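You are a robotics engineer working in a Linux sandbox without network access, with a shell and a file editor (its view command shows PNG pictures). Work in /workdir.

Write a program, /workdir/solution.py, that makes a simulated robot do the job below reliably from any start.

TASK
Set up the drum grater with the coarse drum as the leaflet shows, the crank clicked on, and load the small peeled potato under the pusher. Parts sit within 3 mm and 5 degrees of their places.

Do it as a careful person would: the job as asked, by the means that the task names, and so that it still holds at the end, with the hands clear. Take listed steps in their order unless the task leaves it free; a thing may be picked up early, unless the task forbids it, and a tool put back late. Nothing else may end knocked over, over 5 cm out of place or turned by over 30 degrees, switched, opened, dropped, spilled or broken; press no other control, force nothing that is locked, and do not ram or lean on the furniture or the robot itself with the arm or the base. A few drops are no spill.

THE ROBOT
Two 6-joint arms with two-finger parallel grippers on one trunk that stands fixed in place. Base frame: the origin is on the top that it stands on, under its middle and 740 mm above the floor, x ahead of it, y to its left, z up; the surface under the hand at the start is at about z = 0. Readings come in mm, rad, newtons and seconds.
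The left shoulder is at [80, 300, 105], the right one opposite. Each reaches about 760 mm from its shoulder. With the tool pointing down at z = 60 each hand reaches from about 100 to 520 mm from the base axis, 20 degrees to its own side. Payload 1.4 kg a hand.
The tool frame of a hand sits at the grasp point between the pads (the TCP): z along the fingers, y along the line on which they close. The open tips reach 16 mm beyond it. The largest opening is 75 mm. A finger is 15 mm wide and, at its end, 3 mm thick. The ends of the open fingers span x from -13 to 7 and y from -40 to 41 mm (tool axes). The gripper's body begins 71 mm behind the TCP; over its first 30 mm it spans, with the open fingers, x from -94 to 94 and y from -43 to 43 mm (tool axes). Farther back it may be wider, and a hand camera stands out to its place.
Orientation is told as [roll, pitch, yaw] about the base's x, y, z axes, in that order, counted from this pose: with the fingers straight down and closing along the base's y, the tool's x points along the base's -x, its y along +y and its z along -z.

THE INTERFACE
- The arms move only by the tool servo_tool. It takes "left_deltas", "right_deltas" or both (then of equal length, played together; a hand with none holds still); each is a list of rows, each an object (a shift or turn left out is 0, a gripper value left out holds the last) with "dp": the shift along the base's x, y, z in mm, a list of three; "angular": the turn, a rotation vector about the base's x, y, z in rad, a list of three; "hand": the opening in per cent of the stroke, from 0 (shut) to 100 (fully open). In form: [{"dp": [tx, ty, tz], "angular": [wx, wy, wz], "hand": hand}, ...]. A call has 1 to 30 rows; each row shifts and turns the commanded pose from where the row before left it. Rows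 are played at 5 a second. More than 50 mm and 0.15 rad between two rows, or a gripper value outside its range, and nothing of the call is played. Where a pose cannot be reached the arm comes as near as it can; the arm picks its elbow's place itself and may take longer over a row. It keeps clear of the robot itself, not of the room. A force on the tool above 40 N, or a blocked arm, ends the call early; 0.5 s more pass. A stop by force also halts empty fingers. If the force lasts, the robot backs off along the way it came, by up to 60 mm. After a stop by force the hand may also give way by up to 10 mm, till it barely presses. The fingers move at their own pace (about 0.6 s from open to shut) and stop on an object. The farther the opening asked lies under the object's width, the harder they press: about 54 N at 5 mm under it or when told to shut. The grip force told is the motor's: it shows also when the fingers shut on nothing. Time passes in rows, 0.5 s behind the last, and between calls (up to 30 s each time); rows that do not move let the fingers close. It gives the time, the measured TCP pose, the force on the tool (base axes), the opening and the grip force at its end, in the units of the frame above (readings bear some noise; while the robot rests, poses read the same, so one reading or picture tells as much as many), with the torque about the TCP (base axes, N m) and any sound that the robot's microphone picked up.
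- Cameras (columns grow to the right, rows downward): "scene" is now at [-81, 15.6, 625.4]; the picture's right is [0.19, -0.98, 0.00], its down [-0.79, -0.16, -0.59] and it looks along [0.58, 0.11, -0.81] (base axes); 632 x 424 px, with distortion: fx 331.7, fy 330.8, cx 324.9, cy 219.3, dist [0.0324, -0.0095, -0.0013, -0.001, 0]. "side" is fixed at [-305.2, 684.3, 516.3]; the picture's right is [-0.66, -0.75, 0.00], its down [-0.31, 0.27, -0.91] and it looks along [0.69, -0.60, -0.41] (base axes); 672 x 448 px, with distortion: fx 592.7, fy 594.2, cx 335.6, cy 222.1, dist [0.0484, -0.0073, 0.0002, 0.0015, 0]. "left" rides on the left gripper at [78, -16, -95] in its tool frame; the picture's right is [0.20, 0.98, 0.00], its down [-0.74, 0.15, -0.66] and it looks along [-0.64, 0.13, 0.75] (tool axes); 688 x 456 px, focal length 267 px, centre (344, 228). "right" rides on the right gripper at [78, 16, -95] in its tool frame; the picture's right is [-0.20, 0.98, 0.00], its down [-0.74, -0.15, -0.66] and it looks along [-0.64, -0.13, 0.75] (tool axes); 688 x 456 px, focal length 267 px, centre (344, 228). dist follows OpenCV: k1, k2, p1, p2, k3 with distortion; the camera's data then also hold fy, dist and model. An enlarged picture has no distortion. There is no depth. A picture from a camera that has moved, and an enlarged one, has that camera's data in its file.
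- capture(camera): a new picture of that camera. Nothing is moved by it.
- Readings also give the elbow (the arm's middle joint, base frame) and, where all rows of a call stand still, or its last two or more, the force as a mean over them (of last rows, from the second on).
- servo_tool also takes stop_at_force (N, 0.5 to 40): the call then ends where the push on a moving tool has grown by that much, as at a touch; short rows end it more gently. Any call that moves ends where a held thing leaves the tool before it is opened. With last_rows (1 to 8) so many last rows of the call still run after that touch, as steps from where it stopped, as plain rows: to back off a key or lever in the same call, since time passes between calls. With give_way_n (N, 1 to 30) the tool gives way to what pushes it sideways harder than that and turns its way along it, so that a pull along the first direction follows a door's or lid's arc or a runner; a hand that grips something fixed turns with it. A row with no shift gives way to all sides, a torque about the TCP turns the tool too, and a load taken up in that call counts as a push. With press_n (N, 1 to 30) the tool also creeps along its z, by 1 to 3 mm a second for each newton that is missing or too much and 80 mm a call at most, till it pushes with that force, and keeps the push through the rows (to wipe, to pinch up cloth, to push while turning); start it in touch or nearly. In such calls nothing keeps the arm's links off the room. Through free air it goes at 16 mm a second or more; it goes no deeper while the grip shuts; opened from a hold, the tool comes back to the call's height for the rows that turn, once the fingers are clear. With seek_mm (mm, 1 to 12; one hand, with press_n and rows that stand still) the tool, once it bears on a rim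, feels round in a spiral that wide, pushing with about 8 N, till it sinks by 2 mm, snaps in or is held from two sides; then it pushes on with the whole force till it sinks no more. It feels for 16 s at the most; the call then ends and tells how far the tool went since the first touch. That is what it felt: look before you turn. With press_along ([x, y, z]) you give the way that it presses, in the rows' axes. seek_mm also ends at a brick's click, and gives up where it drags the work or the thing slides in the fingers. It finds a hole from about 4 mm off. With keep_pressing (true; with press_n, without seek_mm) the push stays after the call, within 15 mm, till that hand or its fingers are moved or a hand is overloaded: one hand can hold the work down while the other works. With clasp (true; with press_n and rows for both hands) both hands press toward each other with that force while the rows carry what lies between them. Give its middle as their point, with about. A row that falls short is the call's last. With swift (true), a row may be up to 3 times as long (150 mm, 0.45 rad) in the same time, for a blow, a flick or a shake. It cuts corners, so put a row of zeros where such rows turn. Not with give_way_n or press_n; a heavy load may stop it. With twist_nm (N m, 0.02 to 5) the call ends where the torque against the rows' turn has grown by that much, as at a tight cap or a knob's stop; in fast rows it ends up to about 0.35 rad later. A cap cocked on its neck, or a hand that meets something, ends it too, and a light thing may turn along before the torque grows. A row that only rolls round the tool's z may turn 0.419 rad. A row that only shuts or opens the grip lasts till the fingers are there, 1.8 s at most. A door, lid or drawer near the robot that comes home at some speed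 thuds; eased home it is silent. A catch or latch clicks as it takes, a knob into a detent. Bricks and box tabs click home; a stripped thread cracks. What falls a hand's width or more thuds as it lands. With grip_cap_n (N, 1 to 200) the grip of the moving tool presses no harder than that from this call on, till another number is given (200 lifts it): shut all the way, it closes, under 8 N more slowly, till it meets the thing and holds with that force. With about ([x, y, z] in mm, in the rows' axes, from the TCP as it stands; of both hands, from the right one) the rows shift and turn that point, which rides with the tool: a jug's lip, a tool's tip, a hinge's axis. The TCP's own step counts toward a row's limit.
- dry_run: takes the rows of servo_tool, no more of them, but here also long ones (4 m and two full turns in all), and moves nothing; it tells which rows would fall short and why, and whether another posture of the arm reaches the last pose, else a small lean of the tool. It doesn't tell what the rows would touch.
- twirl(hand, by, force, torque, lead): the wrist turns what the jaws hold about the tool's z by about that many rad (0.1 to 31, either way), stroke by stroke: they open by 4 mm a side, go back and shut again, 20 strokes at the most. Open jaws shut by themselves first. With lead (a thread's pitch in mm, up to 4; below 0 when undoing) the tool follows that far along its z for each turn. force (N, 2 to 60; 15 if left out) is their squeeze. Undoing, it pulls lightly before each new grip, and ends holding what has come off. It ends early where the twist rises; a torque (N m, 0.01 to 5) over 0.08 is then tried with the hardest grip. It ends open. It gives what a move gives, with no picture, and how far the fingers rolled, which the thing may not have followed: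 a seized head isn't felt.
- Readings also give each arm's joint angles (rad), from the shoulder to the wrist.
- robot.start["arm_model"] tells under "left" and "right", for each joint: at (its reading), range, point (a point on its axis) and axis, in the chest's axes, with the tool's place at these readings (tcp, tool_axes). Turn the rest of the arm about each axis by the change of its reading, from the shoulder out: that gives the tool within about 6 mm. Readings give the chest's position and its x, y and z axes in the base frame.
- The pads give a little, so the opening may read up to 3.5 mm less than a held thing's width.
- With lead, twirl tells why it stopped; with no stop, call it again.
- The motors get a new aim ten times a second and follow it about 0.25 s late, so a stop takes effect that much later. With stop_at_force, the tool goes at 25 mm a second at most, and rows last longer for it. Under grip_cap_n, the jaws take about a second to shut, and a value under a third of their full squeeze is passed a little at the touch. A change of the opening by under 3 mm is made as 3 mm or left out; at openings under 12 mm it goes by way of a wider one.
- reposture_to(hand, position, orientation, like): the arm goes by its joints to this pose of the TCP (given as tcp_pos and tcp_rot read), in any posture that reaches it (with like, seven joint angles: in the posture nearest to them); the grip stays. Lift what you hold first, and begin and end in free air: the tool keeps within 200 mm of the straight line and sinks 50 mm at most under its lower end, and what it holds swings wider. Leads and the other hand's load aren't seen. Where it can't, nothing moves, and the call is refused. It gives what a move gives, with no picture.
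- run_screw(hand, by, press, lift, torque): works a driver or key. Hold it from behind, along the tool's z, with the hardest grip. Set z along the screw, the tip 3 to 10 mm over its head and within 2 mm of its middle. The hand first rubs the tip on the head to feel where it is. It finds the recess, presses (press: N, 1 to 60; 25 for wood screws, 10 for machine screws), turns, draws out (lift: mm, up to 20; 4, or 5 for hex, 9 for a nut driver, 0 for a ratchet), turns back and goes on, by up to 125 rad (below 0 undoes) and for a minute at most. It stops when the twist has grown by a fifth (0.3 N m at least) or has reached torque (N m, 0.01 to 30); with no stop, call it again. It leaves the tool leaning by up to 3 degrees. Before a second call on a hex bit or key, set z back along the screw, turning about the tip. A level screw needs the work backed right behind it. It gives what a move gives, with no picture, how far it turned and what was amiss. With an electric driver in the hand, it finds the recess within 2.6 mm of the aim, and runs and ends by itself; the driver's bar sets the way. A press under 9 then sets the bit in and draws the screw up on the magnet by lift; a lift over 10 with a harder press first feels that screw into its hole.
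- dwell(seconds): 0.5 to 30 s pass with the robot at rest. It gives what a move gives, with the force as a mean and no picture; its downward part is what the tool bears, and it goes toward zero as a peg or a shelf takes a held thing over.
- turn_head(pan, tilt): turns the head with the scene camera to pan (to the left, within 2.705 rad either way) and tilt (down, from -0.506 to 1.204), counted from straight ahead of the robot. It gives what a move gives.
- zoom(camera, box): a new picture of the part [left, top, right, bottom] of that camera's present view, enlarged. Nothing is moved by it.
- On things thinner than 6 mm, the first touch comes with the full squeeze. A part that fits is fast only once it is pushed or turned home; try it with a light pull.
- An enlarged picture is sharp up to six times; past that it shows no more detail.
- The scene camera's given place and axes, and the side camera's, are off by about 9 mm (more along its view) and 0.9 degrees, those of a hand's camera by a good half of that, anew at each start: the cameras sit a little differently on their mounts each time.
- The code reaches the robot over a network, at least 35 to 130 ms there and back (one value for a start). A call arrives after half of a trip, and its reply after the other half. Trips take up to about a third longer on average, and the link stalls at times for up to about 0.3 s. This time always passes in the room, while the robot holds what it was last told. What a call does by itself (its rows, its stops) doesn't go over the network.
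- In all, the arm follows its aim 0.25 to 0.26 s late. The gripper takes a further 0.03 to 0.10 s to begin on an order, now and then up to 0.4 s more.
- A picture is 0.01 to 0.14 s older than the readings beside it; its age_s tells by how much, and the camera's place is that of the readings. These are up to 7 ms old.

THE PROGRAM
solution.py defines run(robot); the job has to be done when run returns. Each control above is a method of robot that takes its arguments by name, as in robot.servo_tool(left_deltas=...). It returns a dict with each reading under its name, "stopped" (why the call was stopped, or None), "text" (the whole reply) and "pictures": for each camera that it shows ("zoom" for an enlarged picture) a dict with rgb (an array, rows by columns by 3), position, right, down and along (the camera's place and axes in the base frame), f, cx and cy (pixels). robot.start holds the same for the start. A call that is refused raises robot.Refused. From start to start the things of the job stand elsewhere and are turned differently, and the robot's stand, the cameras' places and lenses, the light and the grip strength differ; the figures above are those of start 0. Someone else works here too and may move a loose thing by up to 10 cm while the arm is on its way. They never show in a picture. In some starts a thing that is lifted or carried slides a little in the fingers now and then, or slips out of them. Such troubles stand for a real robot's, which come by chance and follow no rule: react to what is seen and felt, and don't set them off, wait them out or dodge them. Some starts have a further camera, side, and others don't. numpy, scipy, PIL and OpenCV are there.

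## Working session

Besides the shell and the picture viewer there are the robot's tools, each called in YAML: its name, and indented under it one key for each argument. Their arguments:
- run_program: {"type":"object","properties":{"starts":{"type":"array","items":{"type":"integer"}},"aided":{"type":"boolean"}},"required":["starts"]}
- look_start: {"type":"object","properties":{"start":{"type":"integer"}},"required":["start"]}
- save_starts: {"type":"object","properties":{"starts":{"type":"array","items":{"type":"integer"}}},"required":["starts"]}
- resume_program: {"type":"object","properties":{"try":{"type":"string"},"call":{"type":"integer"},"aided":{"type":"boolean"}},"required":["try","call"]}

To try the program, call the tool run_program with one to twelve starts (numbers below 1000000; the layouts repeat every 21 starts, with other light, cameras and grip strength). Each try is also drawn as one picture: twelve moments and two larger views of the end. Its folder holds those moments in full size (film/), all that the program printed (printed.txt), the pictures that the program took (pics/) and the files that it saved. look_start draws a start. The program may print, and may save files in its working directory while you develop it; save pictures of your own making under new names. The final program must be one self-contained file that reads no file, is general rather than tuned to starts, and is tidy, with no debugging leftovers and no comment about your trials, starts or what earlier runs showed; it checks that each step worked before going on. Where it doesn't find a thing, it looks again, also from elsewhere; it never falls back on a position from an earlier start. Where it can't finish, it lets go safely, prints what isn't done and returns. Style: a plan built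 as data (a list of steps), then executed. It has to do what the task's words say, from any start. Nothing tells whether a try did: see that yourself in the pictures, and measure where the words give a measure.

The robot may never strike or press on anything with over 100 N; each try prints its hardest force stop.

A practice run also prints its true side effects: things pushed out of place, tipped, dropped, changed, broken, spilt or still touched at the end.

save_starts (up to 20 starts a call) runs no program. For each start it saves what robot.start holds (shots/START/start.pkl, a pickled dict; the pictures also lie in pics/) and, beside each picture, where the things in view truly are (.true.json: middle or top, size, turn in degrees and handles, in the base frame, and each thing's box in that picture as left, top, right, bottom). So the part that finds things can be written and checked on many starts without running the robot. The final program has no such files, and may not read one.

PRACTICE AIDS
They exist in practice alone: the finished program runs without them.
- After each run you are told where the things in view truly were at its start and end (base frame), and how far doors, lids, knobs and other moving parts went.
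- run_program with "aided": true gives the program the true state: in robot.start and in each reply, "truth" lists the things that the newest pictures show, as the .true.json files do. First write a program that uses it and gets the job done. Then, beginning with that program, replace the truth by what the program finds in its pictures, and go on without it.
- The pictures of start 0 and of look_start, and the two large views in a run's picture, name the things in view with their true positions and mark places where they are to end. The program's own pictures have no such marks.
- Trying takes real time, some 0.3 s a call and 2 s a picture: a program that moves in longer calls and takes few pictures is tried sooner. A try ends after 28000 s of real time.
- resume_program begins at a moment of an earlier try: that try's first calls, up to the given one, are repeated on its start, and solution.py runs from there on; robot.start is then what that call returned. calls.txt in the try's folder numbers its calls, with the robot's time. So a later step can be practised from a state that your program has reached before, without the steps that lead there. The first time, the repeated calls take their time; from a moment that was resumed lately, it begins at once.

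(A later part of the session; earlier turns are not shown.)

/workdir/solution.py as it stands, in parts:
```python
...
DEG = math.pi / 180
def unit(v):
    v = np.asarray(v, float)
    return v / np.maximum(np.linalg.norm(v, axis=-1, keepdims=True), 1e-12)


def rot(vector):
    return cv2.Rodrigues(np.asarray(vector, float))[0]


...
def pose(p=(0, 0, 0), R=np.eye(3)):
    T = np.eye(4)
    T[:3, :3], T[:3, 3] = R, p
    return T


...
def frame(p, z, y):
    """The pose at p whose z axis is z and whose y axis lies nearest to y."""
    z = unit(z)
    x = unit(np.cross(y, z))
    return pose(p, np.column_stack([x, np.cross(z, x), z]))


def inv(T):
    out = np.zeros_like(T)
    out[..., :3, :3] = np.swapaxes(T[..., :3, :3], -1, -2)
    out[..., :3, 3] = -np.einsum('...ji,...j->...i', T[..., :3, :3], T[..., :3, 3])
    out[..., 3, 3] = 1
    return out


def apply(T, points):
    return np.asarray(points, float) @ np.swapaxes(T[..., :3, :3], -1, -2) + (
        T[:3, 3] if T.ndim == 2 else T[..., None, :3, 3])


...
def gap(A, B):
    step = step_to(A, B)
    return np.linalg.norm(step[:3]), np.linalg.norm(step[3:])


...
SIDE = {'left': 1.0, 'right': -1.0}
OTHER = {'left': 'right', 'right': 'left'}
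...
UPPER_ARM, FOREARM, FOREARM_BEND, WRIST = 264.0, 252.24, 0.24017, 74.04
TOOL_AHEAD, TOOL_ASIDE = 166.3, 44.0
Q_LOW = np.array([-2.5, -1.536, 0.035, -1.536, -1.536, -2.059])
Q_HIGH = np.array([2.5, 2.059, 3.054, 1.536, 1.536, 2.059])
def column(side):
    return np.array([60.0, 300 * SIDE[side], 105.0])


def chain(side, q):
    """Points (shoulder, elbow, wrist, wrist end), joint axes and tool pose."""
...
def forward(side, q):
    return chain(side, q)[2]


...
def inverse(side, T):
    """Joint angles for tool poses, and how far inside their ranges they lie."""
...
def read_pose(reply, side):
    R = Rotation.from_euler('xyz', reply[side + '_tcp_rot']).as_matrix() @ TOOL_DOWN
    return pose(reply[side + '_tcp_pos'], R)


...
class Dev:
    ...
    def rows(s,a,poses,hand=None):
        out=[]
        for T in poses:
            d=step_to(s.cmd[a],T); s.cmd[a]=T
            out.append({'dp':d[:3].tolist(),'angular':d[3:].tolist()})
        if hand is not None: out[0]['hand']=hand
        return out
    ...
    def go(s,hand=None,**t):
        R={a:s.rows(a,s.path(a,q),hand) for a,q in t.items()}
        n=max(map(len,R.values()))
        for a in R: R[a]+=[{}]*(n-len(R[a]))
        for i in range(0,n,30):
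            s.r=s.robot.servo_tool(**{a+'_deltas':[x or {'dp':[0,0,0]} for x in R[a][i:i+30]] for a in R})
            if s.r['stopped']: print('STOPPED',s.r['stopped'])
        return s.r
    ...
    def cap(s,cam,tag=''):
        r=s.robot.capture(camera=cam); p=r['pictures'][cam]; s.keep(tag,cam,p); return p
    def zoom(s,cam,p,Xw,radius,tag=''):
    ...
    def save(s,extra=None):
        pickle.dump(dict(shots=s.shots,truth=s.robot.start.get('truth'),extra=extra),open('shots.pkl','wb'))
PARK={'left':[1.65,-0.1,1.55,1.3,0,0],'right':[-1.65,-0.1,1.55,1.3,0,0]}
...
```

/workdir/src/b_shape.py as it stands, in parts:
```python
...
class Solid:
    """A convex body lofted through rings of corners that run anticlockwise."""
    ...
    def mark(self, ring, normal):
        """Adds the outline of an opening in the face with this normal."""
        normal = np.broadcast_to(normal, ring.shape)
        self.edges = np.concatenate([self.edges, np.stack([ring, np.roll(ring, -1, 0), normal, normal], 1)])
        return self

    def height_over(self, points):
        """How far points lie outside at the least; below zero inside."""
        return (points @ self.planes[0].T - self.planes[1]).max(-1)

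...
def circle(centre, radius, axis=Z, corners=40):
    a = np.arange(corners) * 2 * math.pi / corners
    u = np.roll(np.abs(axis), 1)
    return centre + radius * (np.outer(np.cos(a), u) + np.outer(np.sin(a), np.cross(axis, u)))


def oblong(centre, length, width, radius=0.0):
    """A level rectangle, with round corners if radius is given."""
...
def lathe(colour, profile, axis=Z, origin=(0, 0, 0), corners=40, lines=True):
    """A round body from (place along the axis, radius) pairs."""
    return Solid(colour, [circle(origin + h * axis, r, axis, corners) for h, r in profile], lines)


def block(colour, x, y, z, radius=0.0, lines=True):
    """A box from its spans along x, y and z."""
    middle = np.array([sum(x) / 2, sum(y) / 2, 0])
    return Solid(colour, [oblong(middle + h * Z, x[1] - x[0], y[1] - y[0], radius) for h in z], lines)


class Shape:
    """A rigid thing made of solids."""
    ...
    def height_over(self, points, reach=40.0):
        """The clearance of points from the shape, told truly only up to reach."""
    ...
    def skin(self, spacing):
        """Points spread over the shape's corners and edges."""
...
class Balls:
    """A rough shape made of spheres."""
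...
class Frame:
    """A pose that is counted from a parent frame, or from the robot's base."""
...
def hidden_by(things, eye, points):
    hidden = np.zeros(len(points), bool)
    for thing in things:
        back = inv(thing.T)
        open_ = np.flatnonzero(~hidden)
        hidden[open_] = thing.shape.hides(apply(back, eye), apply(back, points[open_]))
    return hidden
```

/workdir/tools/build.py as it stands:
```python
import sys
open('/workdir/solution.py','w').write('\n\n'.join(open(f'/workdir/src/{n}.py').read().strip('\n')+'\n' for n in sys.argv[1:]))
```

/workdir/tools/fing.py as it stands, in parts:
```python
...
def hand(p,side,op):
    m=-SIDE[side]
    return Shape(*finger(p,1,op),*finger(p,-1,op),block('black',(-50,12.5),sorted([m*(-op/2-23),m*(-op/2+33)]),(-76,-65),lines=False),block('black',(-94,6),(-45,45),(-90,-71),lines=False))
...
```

```bash
cd /workdir
cat > src/c_parts.py <<'EOF'
# ----------------------------------------------------------------------------
# The things of the job, and the robot's own body
# ----------------------------------------------------------------------------

def at(x=0.0, y=0.0, z=0.0):
    return np.array([x, y, z], float)


def drum_shape(colour):
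    return Shape(lathe(colour, [(0, 29.5), (8, 29.5)], X).mark(circle(at(), 23.5, X), -X),
                 lathe('steel', [(8, 26.3), (74, 26.3)], X),
                 lathe(colour, [(74, 26.5), (80, 26.5), (83, 23.5)], X),
                 lathe(colour, [(83, 5.5), (104, 5.5), (107, 3.5)], X, corners=24))


def with_pin_holes(solid, x, y, z):
    for sign in (1, -1):
        solid.mark(circle(at(x, sign * y, z), 4.3, Y, 16), sign * Y)
    return solid


def plate_shape():
    plate = block('black', (-35.4, 34.6), (-99.5, 99.5), (0, 0.7), 8)
    for x, y in itertools.product((-20.5, 19.5), (-96, -50, 50, 96)):
        plate.mark(circle(at(x, y, 0.7), 3, Z, 12), Z)
    return Shape(plate, lathe('black', [(0, 42), (64, 42)], corners=12, lines=False))


SHAPES = {
    'base': Shape(
        block('green', (-95, 95), (-58, 58), (0, 14), 25),
        lathe('green', [(14, 40), (17, 40)], origin=at(-36)).mark(circle(at(-36, 0, 17), 37), Z),
        block('green', (20, 70), (-24, 24), (14, 80), 5),
        with_pin_holes(Solid('green', [oblong(at(45, 0, z), 36 - c, 34 - c) for z, c in ((80, 0), (100, 0), (104, 6))]),
                       45, 17, 92)),
    'housing': Shape(
        with_pin_holes(block('cream', (-25, 25), (-24, 24), (0, 33)), 0, 24, 12),
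        lathe('cream', [(-42, 31), (40, 31)], X, at(z=62))
        .mark(circle(at(-42, 0, 62), 28, X), -X).mark(circle(at(40, 0, 62), 6.6, X, 16), X),
        block('cream', (-29, 29), (-27, 27), (62, 156)).mark(oblong(at(z=156), 52, 48), Z)),
    'pin': Shape(
        lathe('red', [(0, 9), (18, 9)], X, corners=24),
        lathe('steel', [(18, 3.5), (71, 3.5), (74, 1.8)], X, corners=24)),
    'drum': drum_shape('red'),
    'fine drum': drum_shape('yellow'),
    'crank': Shape(
        lathe('green', [(0, 11), (24, 11)], X, corners=24).mark(circle(at(), 7.5, X, 24), -X),
        block('green', (16, 24), (-7, 7), (-58, -5)),
        lathe('red', [(24, 9), (27, 11), (53, 11), (56, 8)], X, at(z=-52), 24)),
    'pusher': Shape(
        block('green', (-24, 24), (-22, 22), (0, 47), 3),
        block('green', (-29, 29), (-27, 27), (47, 51), 5),
        lathe('green', [(51, 8.5), (64, 8.5)], corners=24),
        lathe('green', [(64, 14.5), (72, 14.5), (74, 12.5)], corners=24)),
    'bowl': Shape(lathe('steel', [(0, 33), (12, 43), (28, 48), (48, 50)])),
    'potato': Shape(lathe('potato', [(-22 * math.cos(a), 21 * math.sin(a)) for a in np.linspace(0.25, 2.89, 9)],
                          X, corners=20)),
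    'board': Shape(block('wood', (-125, 125), (-115, 115), (0, 10), 10)),
    'plate': plate_shape(),
}

# Sections through a finger: z, back and front along x, inner and outer face beyond the gap.
FINGER = ((-65, -60, 8, 4, 24), (-55, -62, 8.5, 3, 22.3), (-18, -28, 8.4, 0.3, 7),
          (4, -10, 7.5, 0, 3.4), (12, -2.5, 7, 0, 2.3))


def span(a, b):
    return min(a, b), max(a, b)


def camera_mount(side):
    m = -SIDE[side]
    return frame((77.5, 16 * m, -95.5), (-0.643, -0.133 * m, 0.7543), (-0.7385, -0.1532 * m, -0.6566))


@functools.lru_cache(maxsize=400)
def finger_solids(opening):
    solids = []
    for sign in (1, -1):
        rings = []
        for z, back, front, inner, outer in FINGER:
            low, high = span(sign * (opening / 2 + inner), sign * (opening / 2 + outer))
            rings.append([(front, high, z), (back, high, z), (back, low, z), (front, low, z)])
        ends = (slice(0, 1), slice(0), slice(0), slice(1, 2))
        solids += [Solid('black', rings[k:k + 2], shown=shown) for k, shown in enumerate(ends)]
    return solids


@functools.lru_cache(maxsize=400)
def hand_shape(side, opening):
    m, half = -SIDE[side], opening / 2
    boxes = [((-50, 12), span(m * (-half - 24), m * (33 - half)), (-76, -65)),
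             ((-90, -35), span(m * (half + 24), m * (half - 33)), (-76, -58)),
             ((-94, 6), (-45, 45), (-92, -71)),
             ((-94, -70), (-16, 16), (-122, -92)),
             ((79, 104), span(m * 2, m * 34), (-124, -96)),
             ((-15, 79), span(m * 2, m * 20), (-130, -112))]
    return Shape(*finger_solids(opening), *(block('black', *box, lines=False) for box in boxes),
                 lathe('black', [(-175, 31), (-92, 31)], origin=at(-TOOL_ASIDE), corners=8, lines=False))


@functools.lru_cache(maxsize=400)
def hand_skin(side, opening):
    """Points on the fingers, and on the rest of the hand."""
    solids = hand_shape(side, opening).solids
    return Shape(*solids[:8]).skin(13), Shape(*solids[8:]).skin(30)


LINK_RADII = np.array([52, 40, 38, 42, 56, 46, 36, 36, 38, 48, 46, 42, 40.0])


def link_centres(side, q):
    (shoulder, elbow, wrist, end), axes, _ = chain(side, q)
    ahead = unit(wrist - elbow)
    bracket = elbow + 60 * (math.cos(FOREARM_BEND) * np.cross(ahead, axes[1]) - math.sin(FOREARM_BEND) * ahead)
    upper = [shoulder + t * (elbow - shoulder) for t in (0, 0.27, 0.5, 0.73, 1)]
    fore = [bracket + t * (wrist - bracket) for t in (0.1, 0.35, 0.55, 0.77, 1)]
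    return np.stack(upper + fore + [end, end + 50 * axes[4], end + 85 * axes[4]], -2)


TRUNK = Frame('trunk', shape=Balls(np.array([at(-80 * t, 0, 30 + 600 * t) for t in np.linspace(0, 1, 16)]),
                                   np.array([58, 50] + [24] * 12 + [50, 60.0])))
EOF
cat > src/f_space.py <<'EOF'
# ----------------------------------------------------------------------------
# Keeping clear of things, and finding ways between them
# ----------------------------------------------------------------------------

JOINT_REACH = np.array([450, 480, 400, 260, 200, 130.0])
FAR = 45.0


def clearance(points, obstacles, radii=0.0):
    """The least clearance of each set of points from the table and the obstacles."""
    flat = points.reshape(-1, 3)
    reach = FAR + np.max(radii)
    height = np.minimum(flat[:, 2], reach)
    for thing in obstacles:
        height = np.minimum(height, thing.shape.height_over(apply(inv(thing.T), flat), reach))
    return (height.reshape(points.shape[:-1]) - radii).min(-1)


class Space:
    """The postures of one arm, with a given opening and load, among obstacles."""

    def __init__(self, side, opening, obstacles, load=np.zeros((0, 3))):
        self.side, self.obstacles = side, obstacles
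        self.points = np.concatenate([*hand_skin(side, round(opening)), load])
        self.random = np.random.default_rng(1)

    def clearance(self, q):
        points, links = apply(forward(self.side, q), self.points), link_centres(self.side, q)
        own = np.linalg.norm(points[:, ::3, None] - links[:, None, :5], axis=-1) - LINK_RADII[:5]
        others = [o for o in self.obstacles if o.name != self.side + ' plate']
        return np.minimum.reduce([clearance(points, self.obstacles), own.min((1, 2)) + 10,
                                  clearance(links[:, 1:], others, LINK_RADII[1:]) + 5])

    def route(self, start, goal, margins=(38, 26, 16)):
        """Postures to pass through from start to goal, or None."""
        ends = np.array([start, goal])
        room = self.clearance(ends) - 2

        def length(a, b):
            return np.linalg.norm((b - a) * JOINT_REACH, axis=-1)

        def is_free(a, b):
            q = np.linspace(a, b, int(length(a, b) / 16) + 2)
            needed = np.minimum(margin, (room + 0.2 * length(ends, q[:, None])).min(1))
            return all((self.clearance(q[k::4]) >= needed[k::4]).all() for k in range(min(4, len(q))))

        def grow(tree, target, most):
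            k = int(np.argmin(length(np.array([q for q, _ in tree]), target)))
            for share in (1, 0.5, 0.2):
                t = min(1, share * most / (length(tree[k][0], target) + 1e-9))
                q = tree[k][0] + t * (target - tree[k][0])
                if is_free(tree[k][0], q):
                    tree.append((q, k))
                    return q
            return None

        def branch(tree):
            k, out = len(tree) - 1, []
            while k is not None:
                out.append(tree[k][0])
                k = tree[k][1]
            return out

        for margin in margins:
            if is_free(start, goal):
                return [goal]
            trees = [(start, None)], [(goal, None)]
            for n in range(160):
                target = start + self.random.uniform(-0.2, 1.2, 6) * (goal - start)
                target += self.random.normal((0, -0.25, -0.15, -0.1, 0, 0), (0.25, 0.35, 0.35, 0.4, 0.35, 0.4))
                target = np.clip(target, Q_LOW + (0.1, 0.6, 0.7, 0.1, 0.3, 0.1), Q_HIGH - (0.1, 0.3, 0.3, 0.1, 0.3, 0.1))
                new = grow(trees[n % 2], target, 260)
                met = None if new is None else grow(trees[1 - n % 2], new, 3000)
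                if met is not None and np.allclose(met, new):
                    path = branch(trees[0])[::-1] + branch(trees[1])[1:]
                    return self.shorten(path, is_free)[1:]
        return None

    def shorten(self, path, is_free):
        for attempt in range(14):
            k = 0
            while k + 2 < len(path) and attempt % 6 == 0:
                if is_free(path[k], path[k + 2]):
                    del path[k + 1]
                else:
                    k += 1
            if len(path) > 2:
                k = self.random.integers(1, len(path) - 1)
                q = path[k] + self.random.uniform(0, 0.7, 6) * ((path[k - 1] + path[k + 1]) / 2 - path[k])
                if is_free(path[k - 1], q) and is_free(q, path[k + 1]):
                    path[k] = q
        return path
EOF
cat > src/dev_truth.py <<'EOF'
TRUE={'drum grater base':'base','grater housing':'housing','locking pin':'pin','coarse grating drum':'drum','fine grating drum':'fine drum','potato pusher':'pusher','grater crank':'crank','small steel bowl':'bowl','drum board':'board','housing board':'board','small peeled potato':'potato'}
def truth_things(T):
    out={}
    for name,t in T.items():
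        if 'leaflet' in name:
            out[name]=Frame('leaflet',pose([t['centre'][0],t['centre'][1],0],rot(Z*(t['yaw']+90)*DEG)),Shape(Solid('cream',[oblong(at(0,0,0),193,420),oblong(at(60,0,265),73,420)],False)))
        if 'napkin' in name: out[name]=Frame('napkin',pose([t['centre'][0],t['centre'][1],0]),Shape(block('wood',(-110,110),(-120,90),(0,57),lines=False)))
        if name not in TRUE: continue
        k=TRUE[name]; Rz=rot(Z*t['yaw']*DEG); shape=SHAPES[k]; R=Rz
        if 'drum' in k: R=rot(Z*(t['yaw']-180)*DEG)
        elif k=='pin': R=rot(Z*(t['yaw']+90)*DEG)@rot(-Y*(90-t['tilt'])*DEG)
        elif k=='crank': R=Rz@np.column_stack([-Y,Z,-X])
        elif k=='housing' and t['tilt']>20: shape=Shape(block('cream',(-85,85),(-85,85),(0,82),lines=False))
        P=pose(np.array(t['centre'],float)-R@shape.centre,R)
        if k in('base','board'): P[2,3]=0
        out[name]=Frame(k,P,shape)
    for a in SIDE: out[a+' plate']=Frame(a+' plate',pose(column(a)*[1,1,0]),SHAPES['plate'])
    return out
EOF
cat > src/dev_e3.py <<'EOF'
def run(robot):
    s=Dev(robot); rng=np.random.default_rng(0)
    T={t['name']:t for t in robot.start['truth']}
    q={a:inverse(a,s.cmd[a])[0] for a in SIDE}
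    s.go(**{a:[q[a][0],-0.1,1.55,1.3,0,0] for a in SIDE})
    s.go(**PARK)
    s.r=robot.turn_head(pan=-0.1,tilt=0.95)
    for t in s.r['truth']: T[t['name']]=t
    p=s.cap('scene','all')
    RAD=dict([('drum grater base',105),('grater housing',90),('locking pin',42),('coarse grating drum',60),('potato pusher',55),('grater crank',50),('small steel bowl',60)])
    for n,r in RAD.items(): s.zoom('scene',p,T[n]['centre'],r,n)
    for y in (300,-300): s.zoom('scene',p,[60,y,20],110,'plate')
    for n in T:
        if 'leaflet' in n: s.zoom('scene',p,T[n]['centre'],170,n)
    for o in (100,50,15):
        s.r=robot.servo_tool(left_deltas=[{'hand':o}]+[{}]*4,right_deltas=[{'hand':o}]+[{}]*4)
        for a in SIDE: s.cap(a,'fingers')
    s.r=robot.servo_tool(left_deltas=[{'hand':100}]+[{}]*4,right_deltas=[{'hand':100}]+[{}]*4)
    th=truth_things(T); obst=list(th.values())+[TRUNK]
    wall=Frame('wall',pose([T['drum board']['centre'][0]+150,0,0]),Shape(Solid('cream',[oblong(at(200,0,0),400,2000),oblong(at(260,0,265),280,2000),oblong(at(260,0,900),280,2000)],False)))
    obst.append(wall)
    log=[]
    for a,names in (('left',['drum grater base','coarse grating drum','small steel bowl']),('right',['drum grater base','grater housing','locking pin','grater crank','potato pusher'])):
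        o=OTHER[a]
        sp=Space(a,75,obst+[Frame('arm',shape=Balls(link_centres(o,PARK[o]),LINK_RADII))])
        Q=rng.uniform([-1.6,-0.9,0.8,-1.4,-1.3,-1.95],[1.6,1.6,2.8,1.45,1.3,1.95],(250000,6))
        C=forward(a,Q)@camera_mount(a)
        plan=[]
        for n in names:
            c=th[n].centre; loc=apply(inv(C),c[None])[:,0]; d=np.linalg.norm(loc,axis=1); px=267*loc[:,:2]/np.maximum(loc[:,2:],1)
            rr=RAD[n]*267/d*0.8
            ok=np.flatnonzero((loc[:,2]>0)&(d>130)&(d<170+RAD[n]*1.2)&(np.abs(px[:,0])<250-rr)&(px[:,1]>-215+rr)&(px[:,1]<-25-rr*0.6)&(C[:,2,3]>40))[:1200]
            ok=ok[sp.clearance(Q[ok])>32]
            ok=np.array([i for i in ok if hidden_by([t for t in obst if t is not th[n]],C[i,:3,3],apply(th[n].T,th[n].shape.corners[::9])).mean()<0.3])
            dirs=unit(C[ok,:3,3]-c); chosen=[int(dirs[:,2].argmin())]
            for k in range(2): chosen.append(int((dirs@dirs[chosen].T).max(1).argmin()))
            plan+=[(n,Q[ok[i]]) for i in chosen]
        for n,qq in plan+[(None,np.array(PARK[a],float))]:
            path=sp.route(inverse(a,s.cmd[a])[0],qq)
            if path is None: print('no path',n); continue
            for w in path: s.go(**{a:w})
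            if n:
                s.r=robot.dwell(seconds=0.5)
                p=s.cap(a,'wide'); s.zoom(a,p,th[n].centre,RAD[n]*1.15,n)
        s.go(**{a:[PARK[a][0]*0.3,0.0,1.5,1.1,0,0]})
        q0=inverse(a,s.cmd[a])[0]
        for k in range(2):
          for sg in(1,-1):
            s.go(**{a:q0+sg*0.06})
            for rep in range(1):
                s.r=robot.servo_tool(**{a+'_deltas':s.rows(a,[forward(a,q0+sg*0.06*t) for t in(0.75,0.5,0.25,0,0,0)])})
                print(a,sg,(inverse(a,read_pose(s.r,a))[0]-q0).round(4),s.r[a+'_ft_force'],s.r[a+'_ft_torque'])
        s.go(**{a:PARK[a]})
    s.save(T)
EOF
python3 tools/build.py a_geom b_shape c_parts f_space dev_basic dev_truth dev_e3 && python3 - <<'EOF'
from solution import *
import time
print([len(x) for x in hand_skin('left',75)])
sp=Space('left',75,[TRUNK]); t=time.time(); print(sp.clearance(np.array([PARK['left']]*100))[:2],time.time()-t)
print(link_centres('left',np.array([0,0.44,1.33,1.38,0,0])).round())
EOF
```

```text
[94, 80]
[45. 45.] 0.006678342819213867
[[ 80. 300. 105.]
 [110. 300. 169.]
 [136. 300. 224.]
 [162. 300. 279.]
 [192. 300. 344.]
 [203. 300. 397.]
 [270. 300. 385.]
 [324. 300. 375.]
 [383. 300. 365.]
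 [444. 300. 354.]
 [444. 300. 280.]
 [494. 300. 280.]
 [529. 300. 279.]]
```

run_program:
  starts: [17,11,24]
  aided: true

```text
start 17: the program ran to its end; ended at 271 s after 171 calls; force stops 0; side effects: none; picture: runs/009_start17/film.png
truly, at the start (base frame, mm): drum grater base middle [244.0, 33.0, 52.0], turned -100.0 degrees; small steel bowl middle [406.0, 346.0, 35.0], turned -90.0 degrees; grater housing middle [437.0, -154.0, 88.0], turned -89.0 degrees; locking pin middle [294.0, -166.0, 31.0], turned -85.0 degrees; coarse grating drum middle [303.0, 216.0, 41.0], turned 90.0 degrees; small peeled potato middle [260.0, 344.0, 31.0], turned 137.0 degrees; potato pusher middle [439.0, -383.0, 42.0], turned -162.0 degrees; grater crank middle [314.0, -288.0, 21.0], turned 1.0 degrees; fine grating drum middle [408.0, 216.0, 41.0], turned 90.0 degrees; drum board middle [358.0, 274.0, 12.0], turned -90.0 degrees; housing board middle [367.0, -229.0, 13.0], turned -89.0 degrees; drum grater leaflet middle [604.0, 329.0, 133.0], turned -87.0 degrees; sev press leaflet middle [607.0, -173.0, 133.0], turned -90.0 degrees; orange napkin middle [324.0, 519.0, 17.0], its own corners [[425.0, 587.0, 1.0], [378.0, 512.0, 1.0], [258.0, 430.0, 1.0], [213.0, 533.0, 1.0]], 28% lying open
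truly, at the end (base frame, mm): drum grater base middle [244.0, 33.0, 52.0], turned -100.0 degrees; small steel bowl middle [406.0, 346.0, 35.0], turned -90.0 degrees; grater housing middle [437.0, -154.0, 88.0], turned -89.0 degrees; locking pin middle [294.0, -166.0, 31.0], turned -85.0 degrees; coarse grating drum middle [303.0, 216.0, 41.0], turned 90.0 degrees; small peeled potato middle [260.0, 344.0, 31.0], turned 137.0 degrees; potato pusher middle [439.0, -383.0, 42.0], turned -162.0 degrees; grater crank middle [314.0, -288.0, 21.0], turned 1.0 degrees; orange napkin middle [324.0, 519.0, 17.0], its own corners [[425.0, 587.0, 1.0], [378.0, 512.0, 1.0], [258.0, 430.0, 1.0], [213.0, 533.0, 1.0]], 28% lying open
left 1 [-0.0097  0.0593 -0.0423  0.0493  0.0425 -0.0184] [-0.4, 0.3, -1.4] [0.0, 0.05, -0.02]
left -1 [-0.0208  0.0327 -0.0738  0.0211  0.0227 -0.0328] [0.1, -0.2, 0.2] [-0.04, -0.02, -0.01]
left 1 [-0.0075  0.0552 -0.0348  0.0368  0.0411 -0.0155] [0.2, 0.6, 0.4] [0.05, 0.02, 0.02]
left -1 [-0.0205  0.0314 -0.0623  0.0108  0.0209 -0.03  ] [0.3, 0.1, 0.3] [-0.02, -0.06, 0.0]
right 1 [ 0.0071  0.0243 -0.004   0.0192  0.0116  0.0098] [0.6, 0.5, 0.8] [0.06, 0.01, -0.01]
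right -1 [-0.0057 -0.0071 -0.0143 -0.015  -0.0154 -0.0039] [-1.0, -1.1, -0.3] [-0.04, 0.01, 0.02]
right 1 [0.0053 0.0132 0.0242 0.0101 0.0117 0.0117] [0.8, 0.2, -1.1] [0.04, 0.05, -0.02]
right -1 [-0.0072 -0.0104 -0.0162 -0.011  -0.0093 -0.0102] [-0.1, 0.0, 0.5] [-0.04, -0.01, 0.0]

start 11: the program ran to its end; ended at 253 s after 172 calls; force stops 0; side effects: none; picture: runs/009_start11/film.png
truly, at the start (base frame, mm): drum grater base middle [334.0, 36.0, 52.0], turned 14.0 degrees; small steel bowl middle [406.0, 346.0, 35.0], turned -90.0 degrees; grater housing middle [442.0, -195.0, 88.0], turned -133.0 degrees; locking pin middle [286.0, -152.0, 31.0], turned -89.0 degrees; coarse grating drum middle [303.0, 216.0, 41.0], turned 90.0 degrees; small peeled potato middle [224.0, 283.0, 22.0], turned -80.0 degrees; potato pusher middle [394.0, -324.0, 47.0], turned 169.0 degrees; grater crank middle [298.0, -275.0, 21.0], turned -2.0 degrees; fine grating drum middle [408.0, 216.0, 41.0], turned 90.0 degrees; drum board middle [358.0, 274.0, 12.0], turned -90.0 degrees; housing board middle [354.0, -219.0, 13.0], turned -92.0 degrees; drum grater leaflet middle [619.0, 309.0, 133.0], turned -91.0 degrees; sev press leaflet middle [607.0, -173.0, 133.0], turned -90.0 degrees; orange napkin middle [324.0, 519.0, 17.0], its own corners [[425.0, 587.0, 1.0], [378.0, 512.0, 1.0], [258.0, 430.0, 1.0], [213.0, 533.0, 1.0]], 28% lying open
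truly, at the end (base frame, mm): drum grater base middle [334.0, 36.0, 52.0], turned 14.0 degrees; small steel bowl middle [406.0, 346.0, 35.0], turned -90.0 degrees; grater housing middle [442.0, -195.0, 88.0], turned -133.0 degrees; locking pin middle [286.0, -152.0, 31.0], turned -89.0 degrees; coarse grating drum middle [303.0, 216.0, 41.0], turned 90.0 degrees; small peeled potato middle [224.0, 283.0, 22.0], turned -80.0 degrees; potato pusher middle [394.0, -324.0, 47.0], turned 169.0 degrees; grater crank middle [298.0, -275.0, 21.0], turned -2.0 degrees; orange napkin middle [324.0, 519.0, 17.0], its own corners [[425.0, 587.0, 1.0], [378.0, 512.0, 1.0], [258.0, 430.0, 1.0], [213.0, 533.0, 1.0]], 28% lying open
left 1 [0.0028 0.0021 0.0301 0.0083 0.0162 0.0033] [0.0, 0.9, -1.7] [0.03, 0.05, 0.01]
left -1 [-0.011  -0.0163  0.0018 -0.0222 -0.0086 -0.0159] [0.5, -0.6, -0.5] [0.01, -0.05, 0.0]
left 1 [-0.0004  0.0038  0.0304  0.0104  0.0157  0.0005] [-0.4, 0.7, -0.9] [0.0, 0.05, 0.0]
left -1 [-0.0068 -0.0113 -0.0072 -0.0161 -0.01   -0.0124] [0.5, -0.4, 1.1] [-0.01, -0.06, 0.01]
right 1 [0.0062 0.0195 0.0083 0.0197 0.0127 0.0081] [0.3, -0.5, -1.1] [0.03, -0.02, -0.04]
right -1 [-0.0063 -0.0073 -0.0072 -0.0109 -0.0071 -0.0061] [-0.8, 0.2, 0.1] [-0.02, -0.02, 0.0]
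right 1 [0.0055 0.0156 0.0213 0.0106 0.0124 0.0066] [0.6, 0.9, -0.8] [0.02, -0.02, 0.03]
right -1 [-0.0096 -0.0114 -0.0087 -0.0084 -0.0063 -0.0089] [0.1, 0.7, -0.2] [0.0, -0.03, 0.0]

start 24: the program ran to its end; ended at 269 s after 176 calls; force stops 0; side effects: none; picture: runs/009_start24/film.png
truly, at the start (base frame, mm): drum grater base middle [236.0, -127.0, 52.0], turned -90.0 degrees; small steel bowl middle [359.0, 184.0, 34.0], turned -92.0 degrees; grater housing middle [387.0, -318.0, 88.0], turned -65.0 degrees; locking pin middle [235.0, -300.0, 31.0], turned -86.0 degrees; coarse grating drum middle [250.0, 60.0, 41.0], turned 42.0 degrees; small peeled potato middle [232.0, 169.0, 31.0], turned 48.0 degrees; potato pusher middle [397.0, -460.0, 47.0], turned -10.0 degrees; grater crank middle [254.0, -423.0, 21.0], turned 1.0 degrees; orange napkin middle [274.0, 369.0, 17.0], its own corners [[375.0, 436.0, 1.0], [328.0, 362.0, 1.0], [208.0, 280.0, 1.0], [163.0, 383.0, 1.0]], 28% lying open; drum grater leaflet middle [556.0, 135.0, 133.0], turned -87.0 degrees; drum board middle [308.0, 115.0, 12.0], turned -92.0 degrees; fine grating drum middle [355.0, 55.0, 41.0], turned 42.0 degrees; housing board middle [307.0, -364.0, 13.0], turned -89.0 degrees
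truly, at the end (base frame, mm): drum grater base middle [236.0, -127.0, 52.0], turned -90.0 degrees; small steel bowl middle [359.0, 184.0, 34.0], turned -92.0 degrees; grater housing middle [387.0, -318.0, 88.0], turned -65.0 degrees; locking pin middle [235.0, -300.0, 31.0], turned -86.0 degrees; coarse grating drum middle [250.0, 60.0, 41.0], turned 42.0 degrees; small peeled potato middle [232.0, 169.0, 31.0], turned 48.0 degrees; potato pusher middle [397.0, -460.0, 47.0], turned -10.0 degrees; grater crank middle [254.0, -423.0, 21.0], turned 1.0 degrees; orange napkin middle [274.0, 369.0, 17.0], its own corners [[375.0, 436.0, 1.0], [328.0, 362.0, 1.0], [208.0, 280.0, 1.0], [163.0, 383.0, 1.0]], 28% lying open; housing board middle [307.0, -364.0, 13.0], turned -89.0 degrees
left 1 [ 0.0001  0.0104  0.0203  0.0208 -0.0079  0.0354] [0.6, 0.5, -1.0] [0.0, 0.05, -0.01]
left -1 [-0.0052 -0.0187 -0.005  -0.0072 -0.0339  0.02  ] [-0.8, -0.9, -0.3] [-0.02, -0.03, 0.02]
left 1 [ 0.0016  0.0164  0.0102  0.023  -0.0111  0.0376] [-1.0, 0.2, -0.8] [0.05, 0.05, 0.0]
left -1 [-0.0113 -0.0153 -0.0109 -0.0077 -0.0323  0.0174] [0.0, -0.1, 0.6] [0.01, -0.02, -0.01]
right 1 [0.0061 0.017  0.0093 0.0232 0.0072 0.0089] [0.4, 0.9, -1.2] [0.05, 0.03, -0.02]
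right -1 [-0.0043 -0.0129 -0.0116 -0.015  -0.0081 -0.012 ] [-0.1, 0.7, -0.1] [-0.03, 0.01, 0.03]
right 1 [0.0059 0.0154 0.0083 0.0238 0.0093 0.0087] [0.0, 0.2, -1.3] [0.04, 0.02, 0.01]
right -1 [-0.0021 -0.0095 -0.0222 -0.0078 -0.0132 -0.0042] [-0.2, -0.4, 0.3] [0.0, 0.01, -0.02]
```

```bash
cd /workdir && ls -la . src tools runs && wc -l src/*.py tools/*.py
```

```text
.:
total 72
drwxr-xr-x  9 agent agent  4096 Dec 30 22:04 .
drwxr-xr-x 22 root  root   4096 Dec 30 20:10 ..
drwxr-xr-x  2 agent agent  4096 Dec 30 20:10 pics
drwxr-xr-x 14 agent agent  4096 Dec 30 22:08 runs
drwxr-xr-x 40 agent agent  4096 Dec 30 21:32 shots
-rw-r--r--  1 agent agent 30826 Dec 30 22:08 solution.py
drwxr-xr-x  2 agent agent  4096 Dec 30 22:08 src
drwxr-xr-x  3 agent agent  4096 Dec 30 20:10 start0
drwxr-xr-x  2 agent agent  4096 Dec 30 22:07 tools
drwxr-xr-x  2 agent agent  4096 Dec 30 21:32 view

runs:
total 56
drwxr-xr-x 14 agent agent 4096 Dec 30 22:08 .
drwxr-xr-x  9 agent agent 4096 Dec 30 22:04 ..
drwxr-xr-x  4 agent agent 4096 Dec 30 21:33 003_start1
drwxr-xr-x  4 agent agent 4096 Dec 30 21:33 004_start1
drwxr-xr-x  4 agent agent 4096 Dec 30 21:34 005_start1
drwxr-xr-x  4 agent agent 4096 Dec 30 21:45 006_start0
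drwxr-xr-x  4 agent agent 4096 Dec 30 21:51 007_start0
drwxr-xr-x  4 agent agent 4096 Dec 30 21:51 007_start10
drwxr-xr-x  4 agent agent 4096 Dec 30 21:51 007_start6
drwxr-xr-x  4 agent agent 4096 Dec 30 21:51 007_start8
drwxr-xr-x  4 agent agent 4096 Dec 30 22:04 008_start1
drwxr-xr-x  4 agent agent 4096 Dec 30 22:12 009_start11
drwxr-xr-x  4 agent agent 4096 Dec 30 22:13 009_start17
drwxr-xr-x  4 agent agent 4096 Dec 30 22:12 009_start24

src:
total 92
drwxr-xr-x 2 agent agent 4096 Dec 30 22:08 .
drwxr-xr-x 9 agent agent 4096 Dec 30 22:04 ..
-rw-r--r-- 1 agent agent 5282 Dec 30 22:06 a_geom.py
-rw-r--r-- 1 agent agent 8570 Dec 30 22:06 b_shape.py
-rw-r--r-- 1 agent agent 5543 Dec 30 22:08 c_parts.py
-rw-r--r-- 1 agent agent 8360 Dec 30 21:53 d_view.py
-rw-r--r-- 1 agent agent 2560 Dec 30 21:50 dev_basic.py
-rw-r--r-- 1 agent agent  777 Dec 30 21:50 dev_e1.py
-rw-r--r-- 1 agent agent 1115 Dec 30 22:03 dev_e2.py
-rw-r--r-- 1 agent agent 3290 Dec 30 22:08 dev_e3.py
-rw-r--r-- 1 agent agent 1373 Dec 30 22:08 dev_truth.py
-rw-r--r-- 1 agent agent 8651 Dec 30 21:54 e_fit.py
-rw-r--r-- 1 agent agent 4197 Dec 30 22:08 f_space.py
-rw-r--r-- 1 agent agent  965 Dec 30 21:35 kin0.py

tools:
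total 72
drwxr-xr-x 2 agent agent 4096 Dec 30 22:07 .
drwxr-xr-x 9 agent agent 4096 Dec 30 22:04 ..
-rw-r--r-- 1 agent agent 4832 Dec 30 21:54 ba.py
-rw-r--r-- 1 agent agent  139 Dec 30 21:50 build.py
-rw-r--r-- 1 agent agent  264 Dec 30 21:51 data.py
-rw-r--r-- 1 agent agent 4831 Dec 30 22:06 dims.py
-rw-r--r-- 1 agent agent  261 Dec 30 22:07 fing.json
-rw-r--r-- 1 agent agent 4201 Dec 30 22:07 fing.py
-rw-r--r-- 1 agent agent  611 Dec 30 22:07 fing_new.json
-rw-r--r-- 1 agent agent  835 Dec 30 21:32 mont.py
-rw-r--r-- 1 agent agent 2556 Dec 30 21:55 par_new.json
-rw-r--r-- 1 agent agent  303 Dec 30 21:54 show.py
-rw-r--r-- 1 agent agent  483 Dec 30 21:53 t1.py
-rw-r--r-- 1 agent agent 1212 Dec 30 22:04 t2.py
-rw-r--r-- 1 agent agent 1840 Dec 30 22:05 t3.py
  162 src/a_geom.py
  188 src/b_shape.py
  122 src/c_parts.py
  168 src/d_view.py
   55 src/dev_basic.py
   16 src/dev_e1.py
   24 src/dev_e2.py
   54 src/dev_e3.py
   18 src/dev_truth.py
  165 src/e_fit.py
   92 src/f_space.py
   23 src/kin0.py
   85 tools/ba.py
    2 tools/build.py
    8 tools/data.py
   72 tools/dims.py
   76 tools/fing.py
   15 tools/mont.py
    4 tools/show.py
    9 tools/t1.py
   20 tools/t2.py
   31 tools/t3.py
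 1409 total
```

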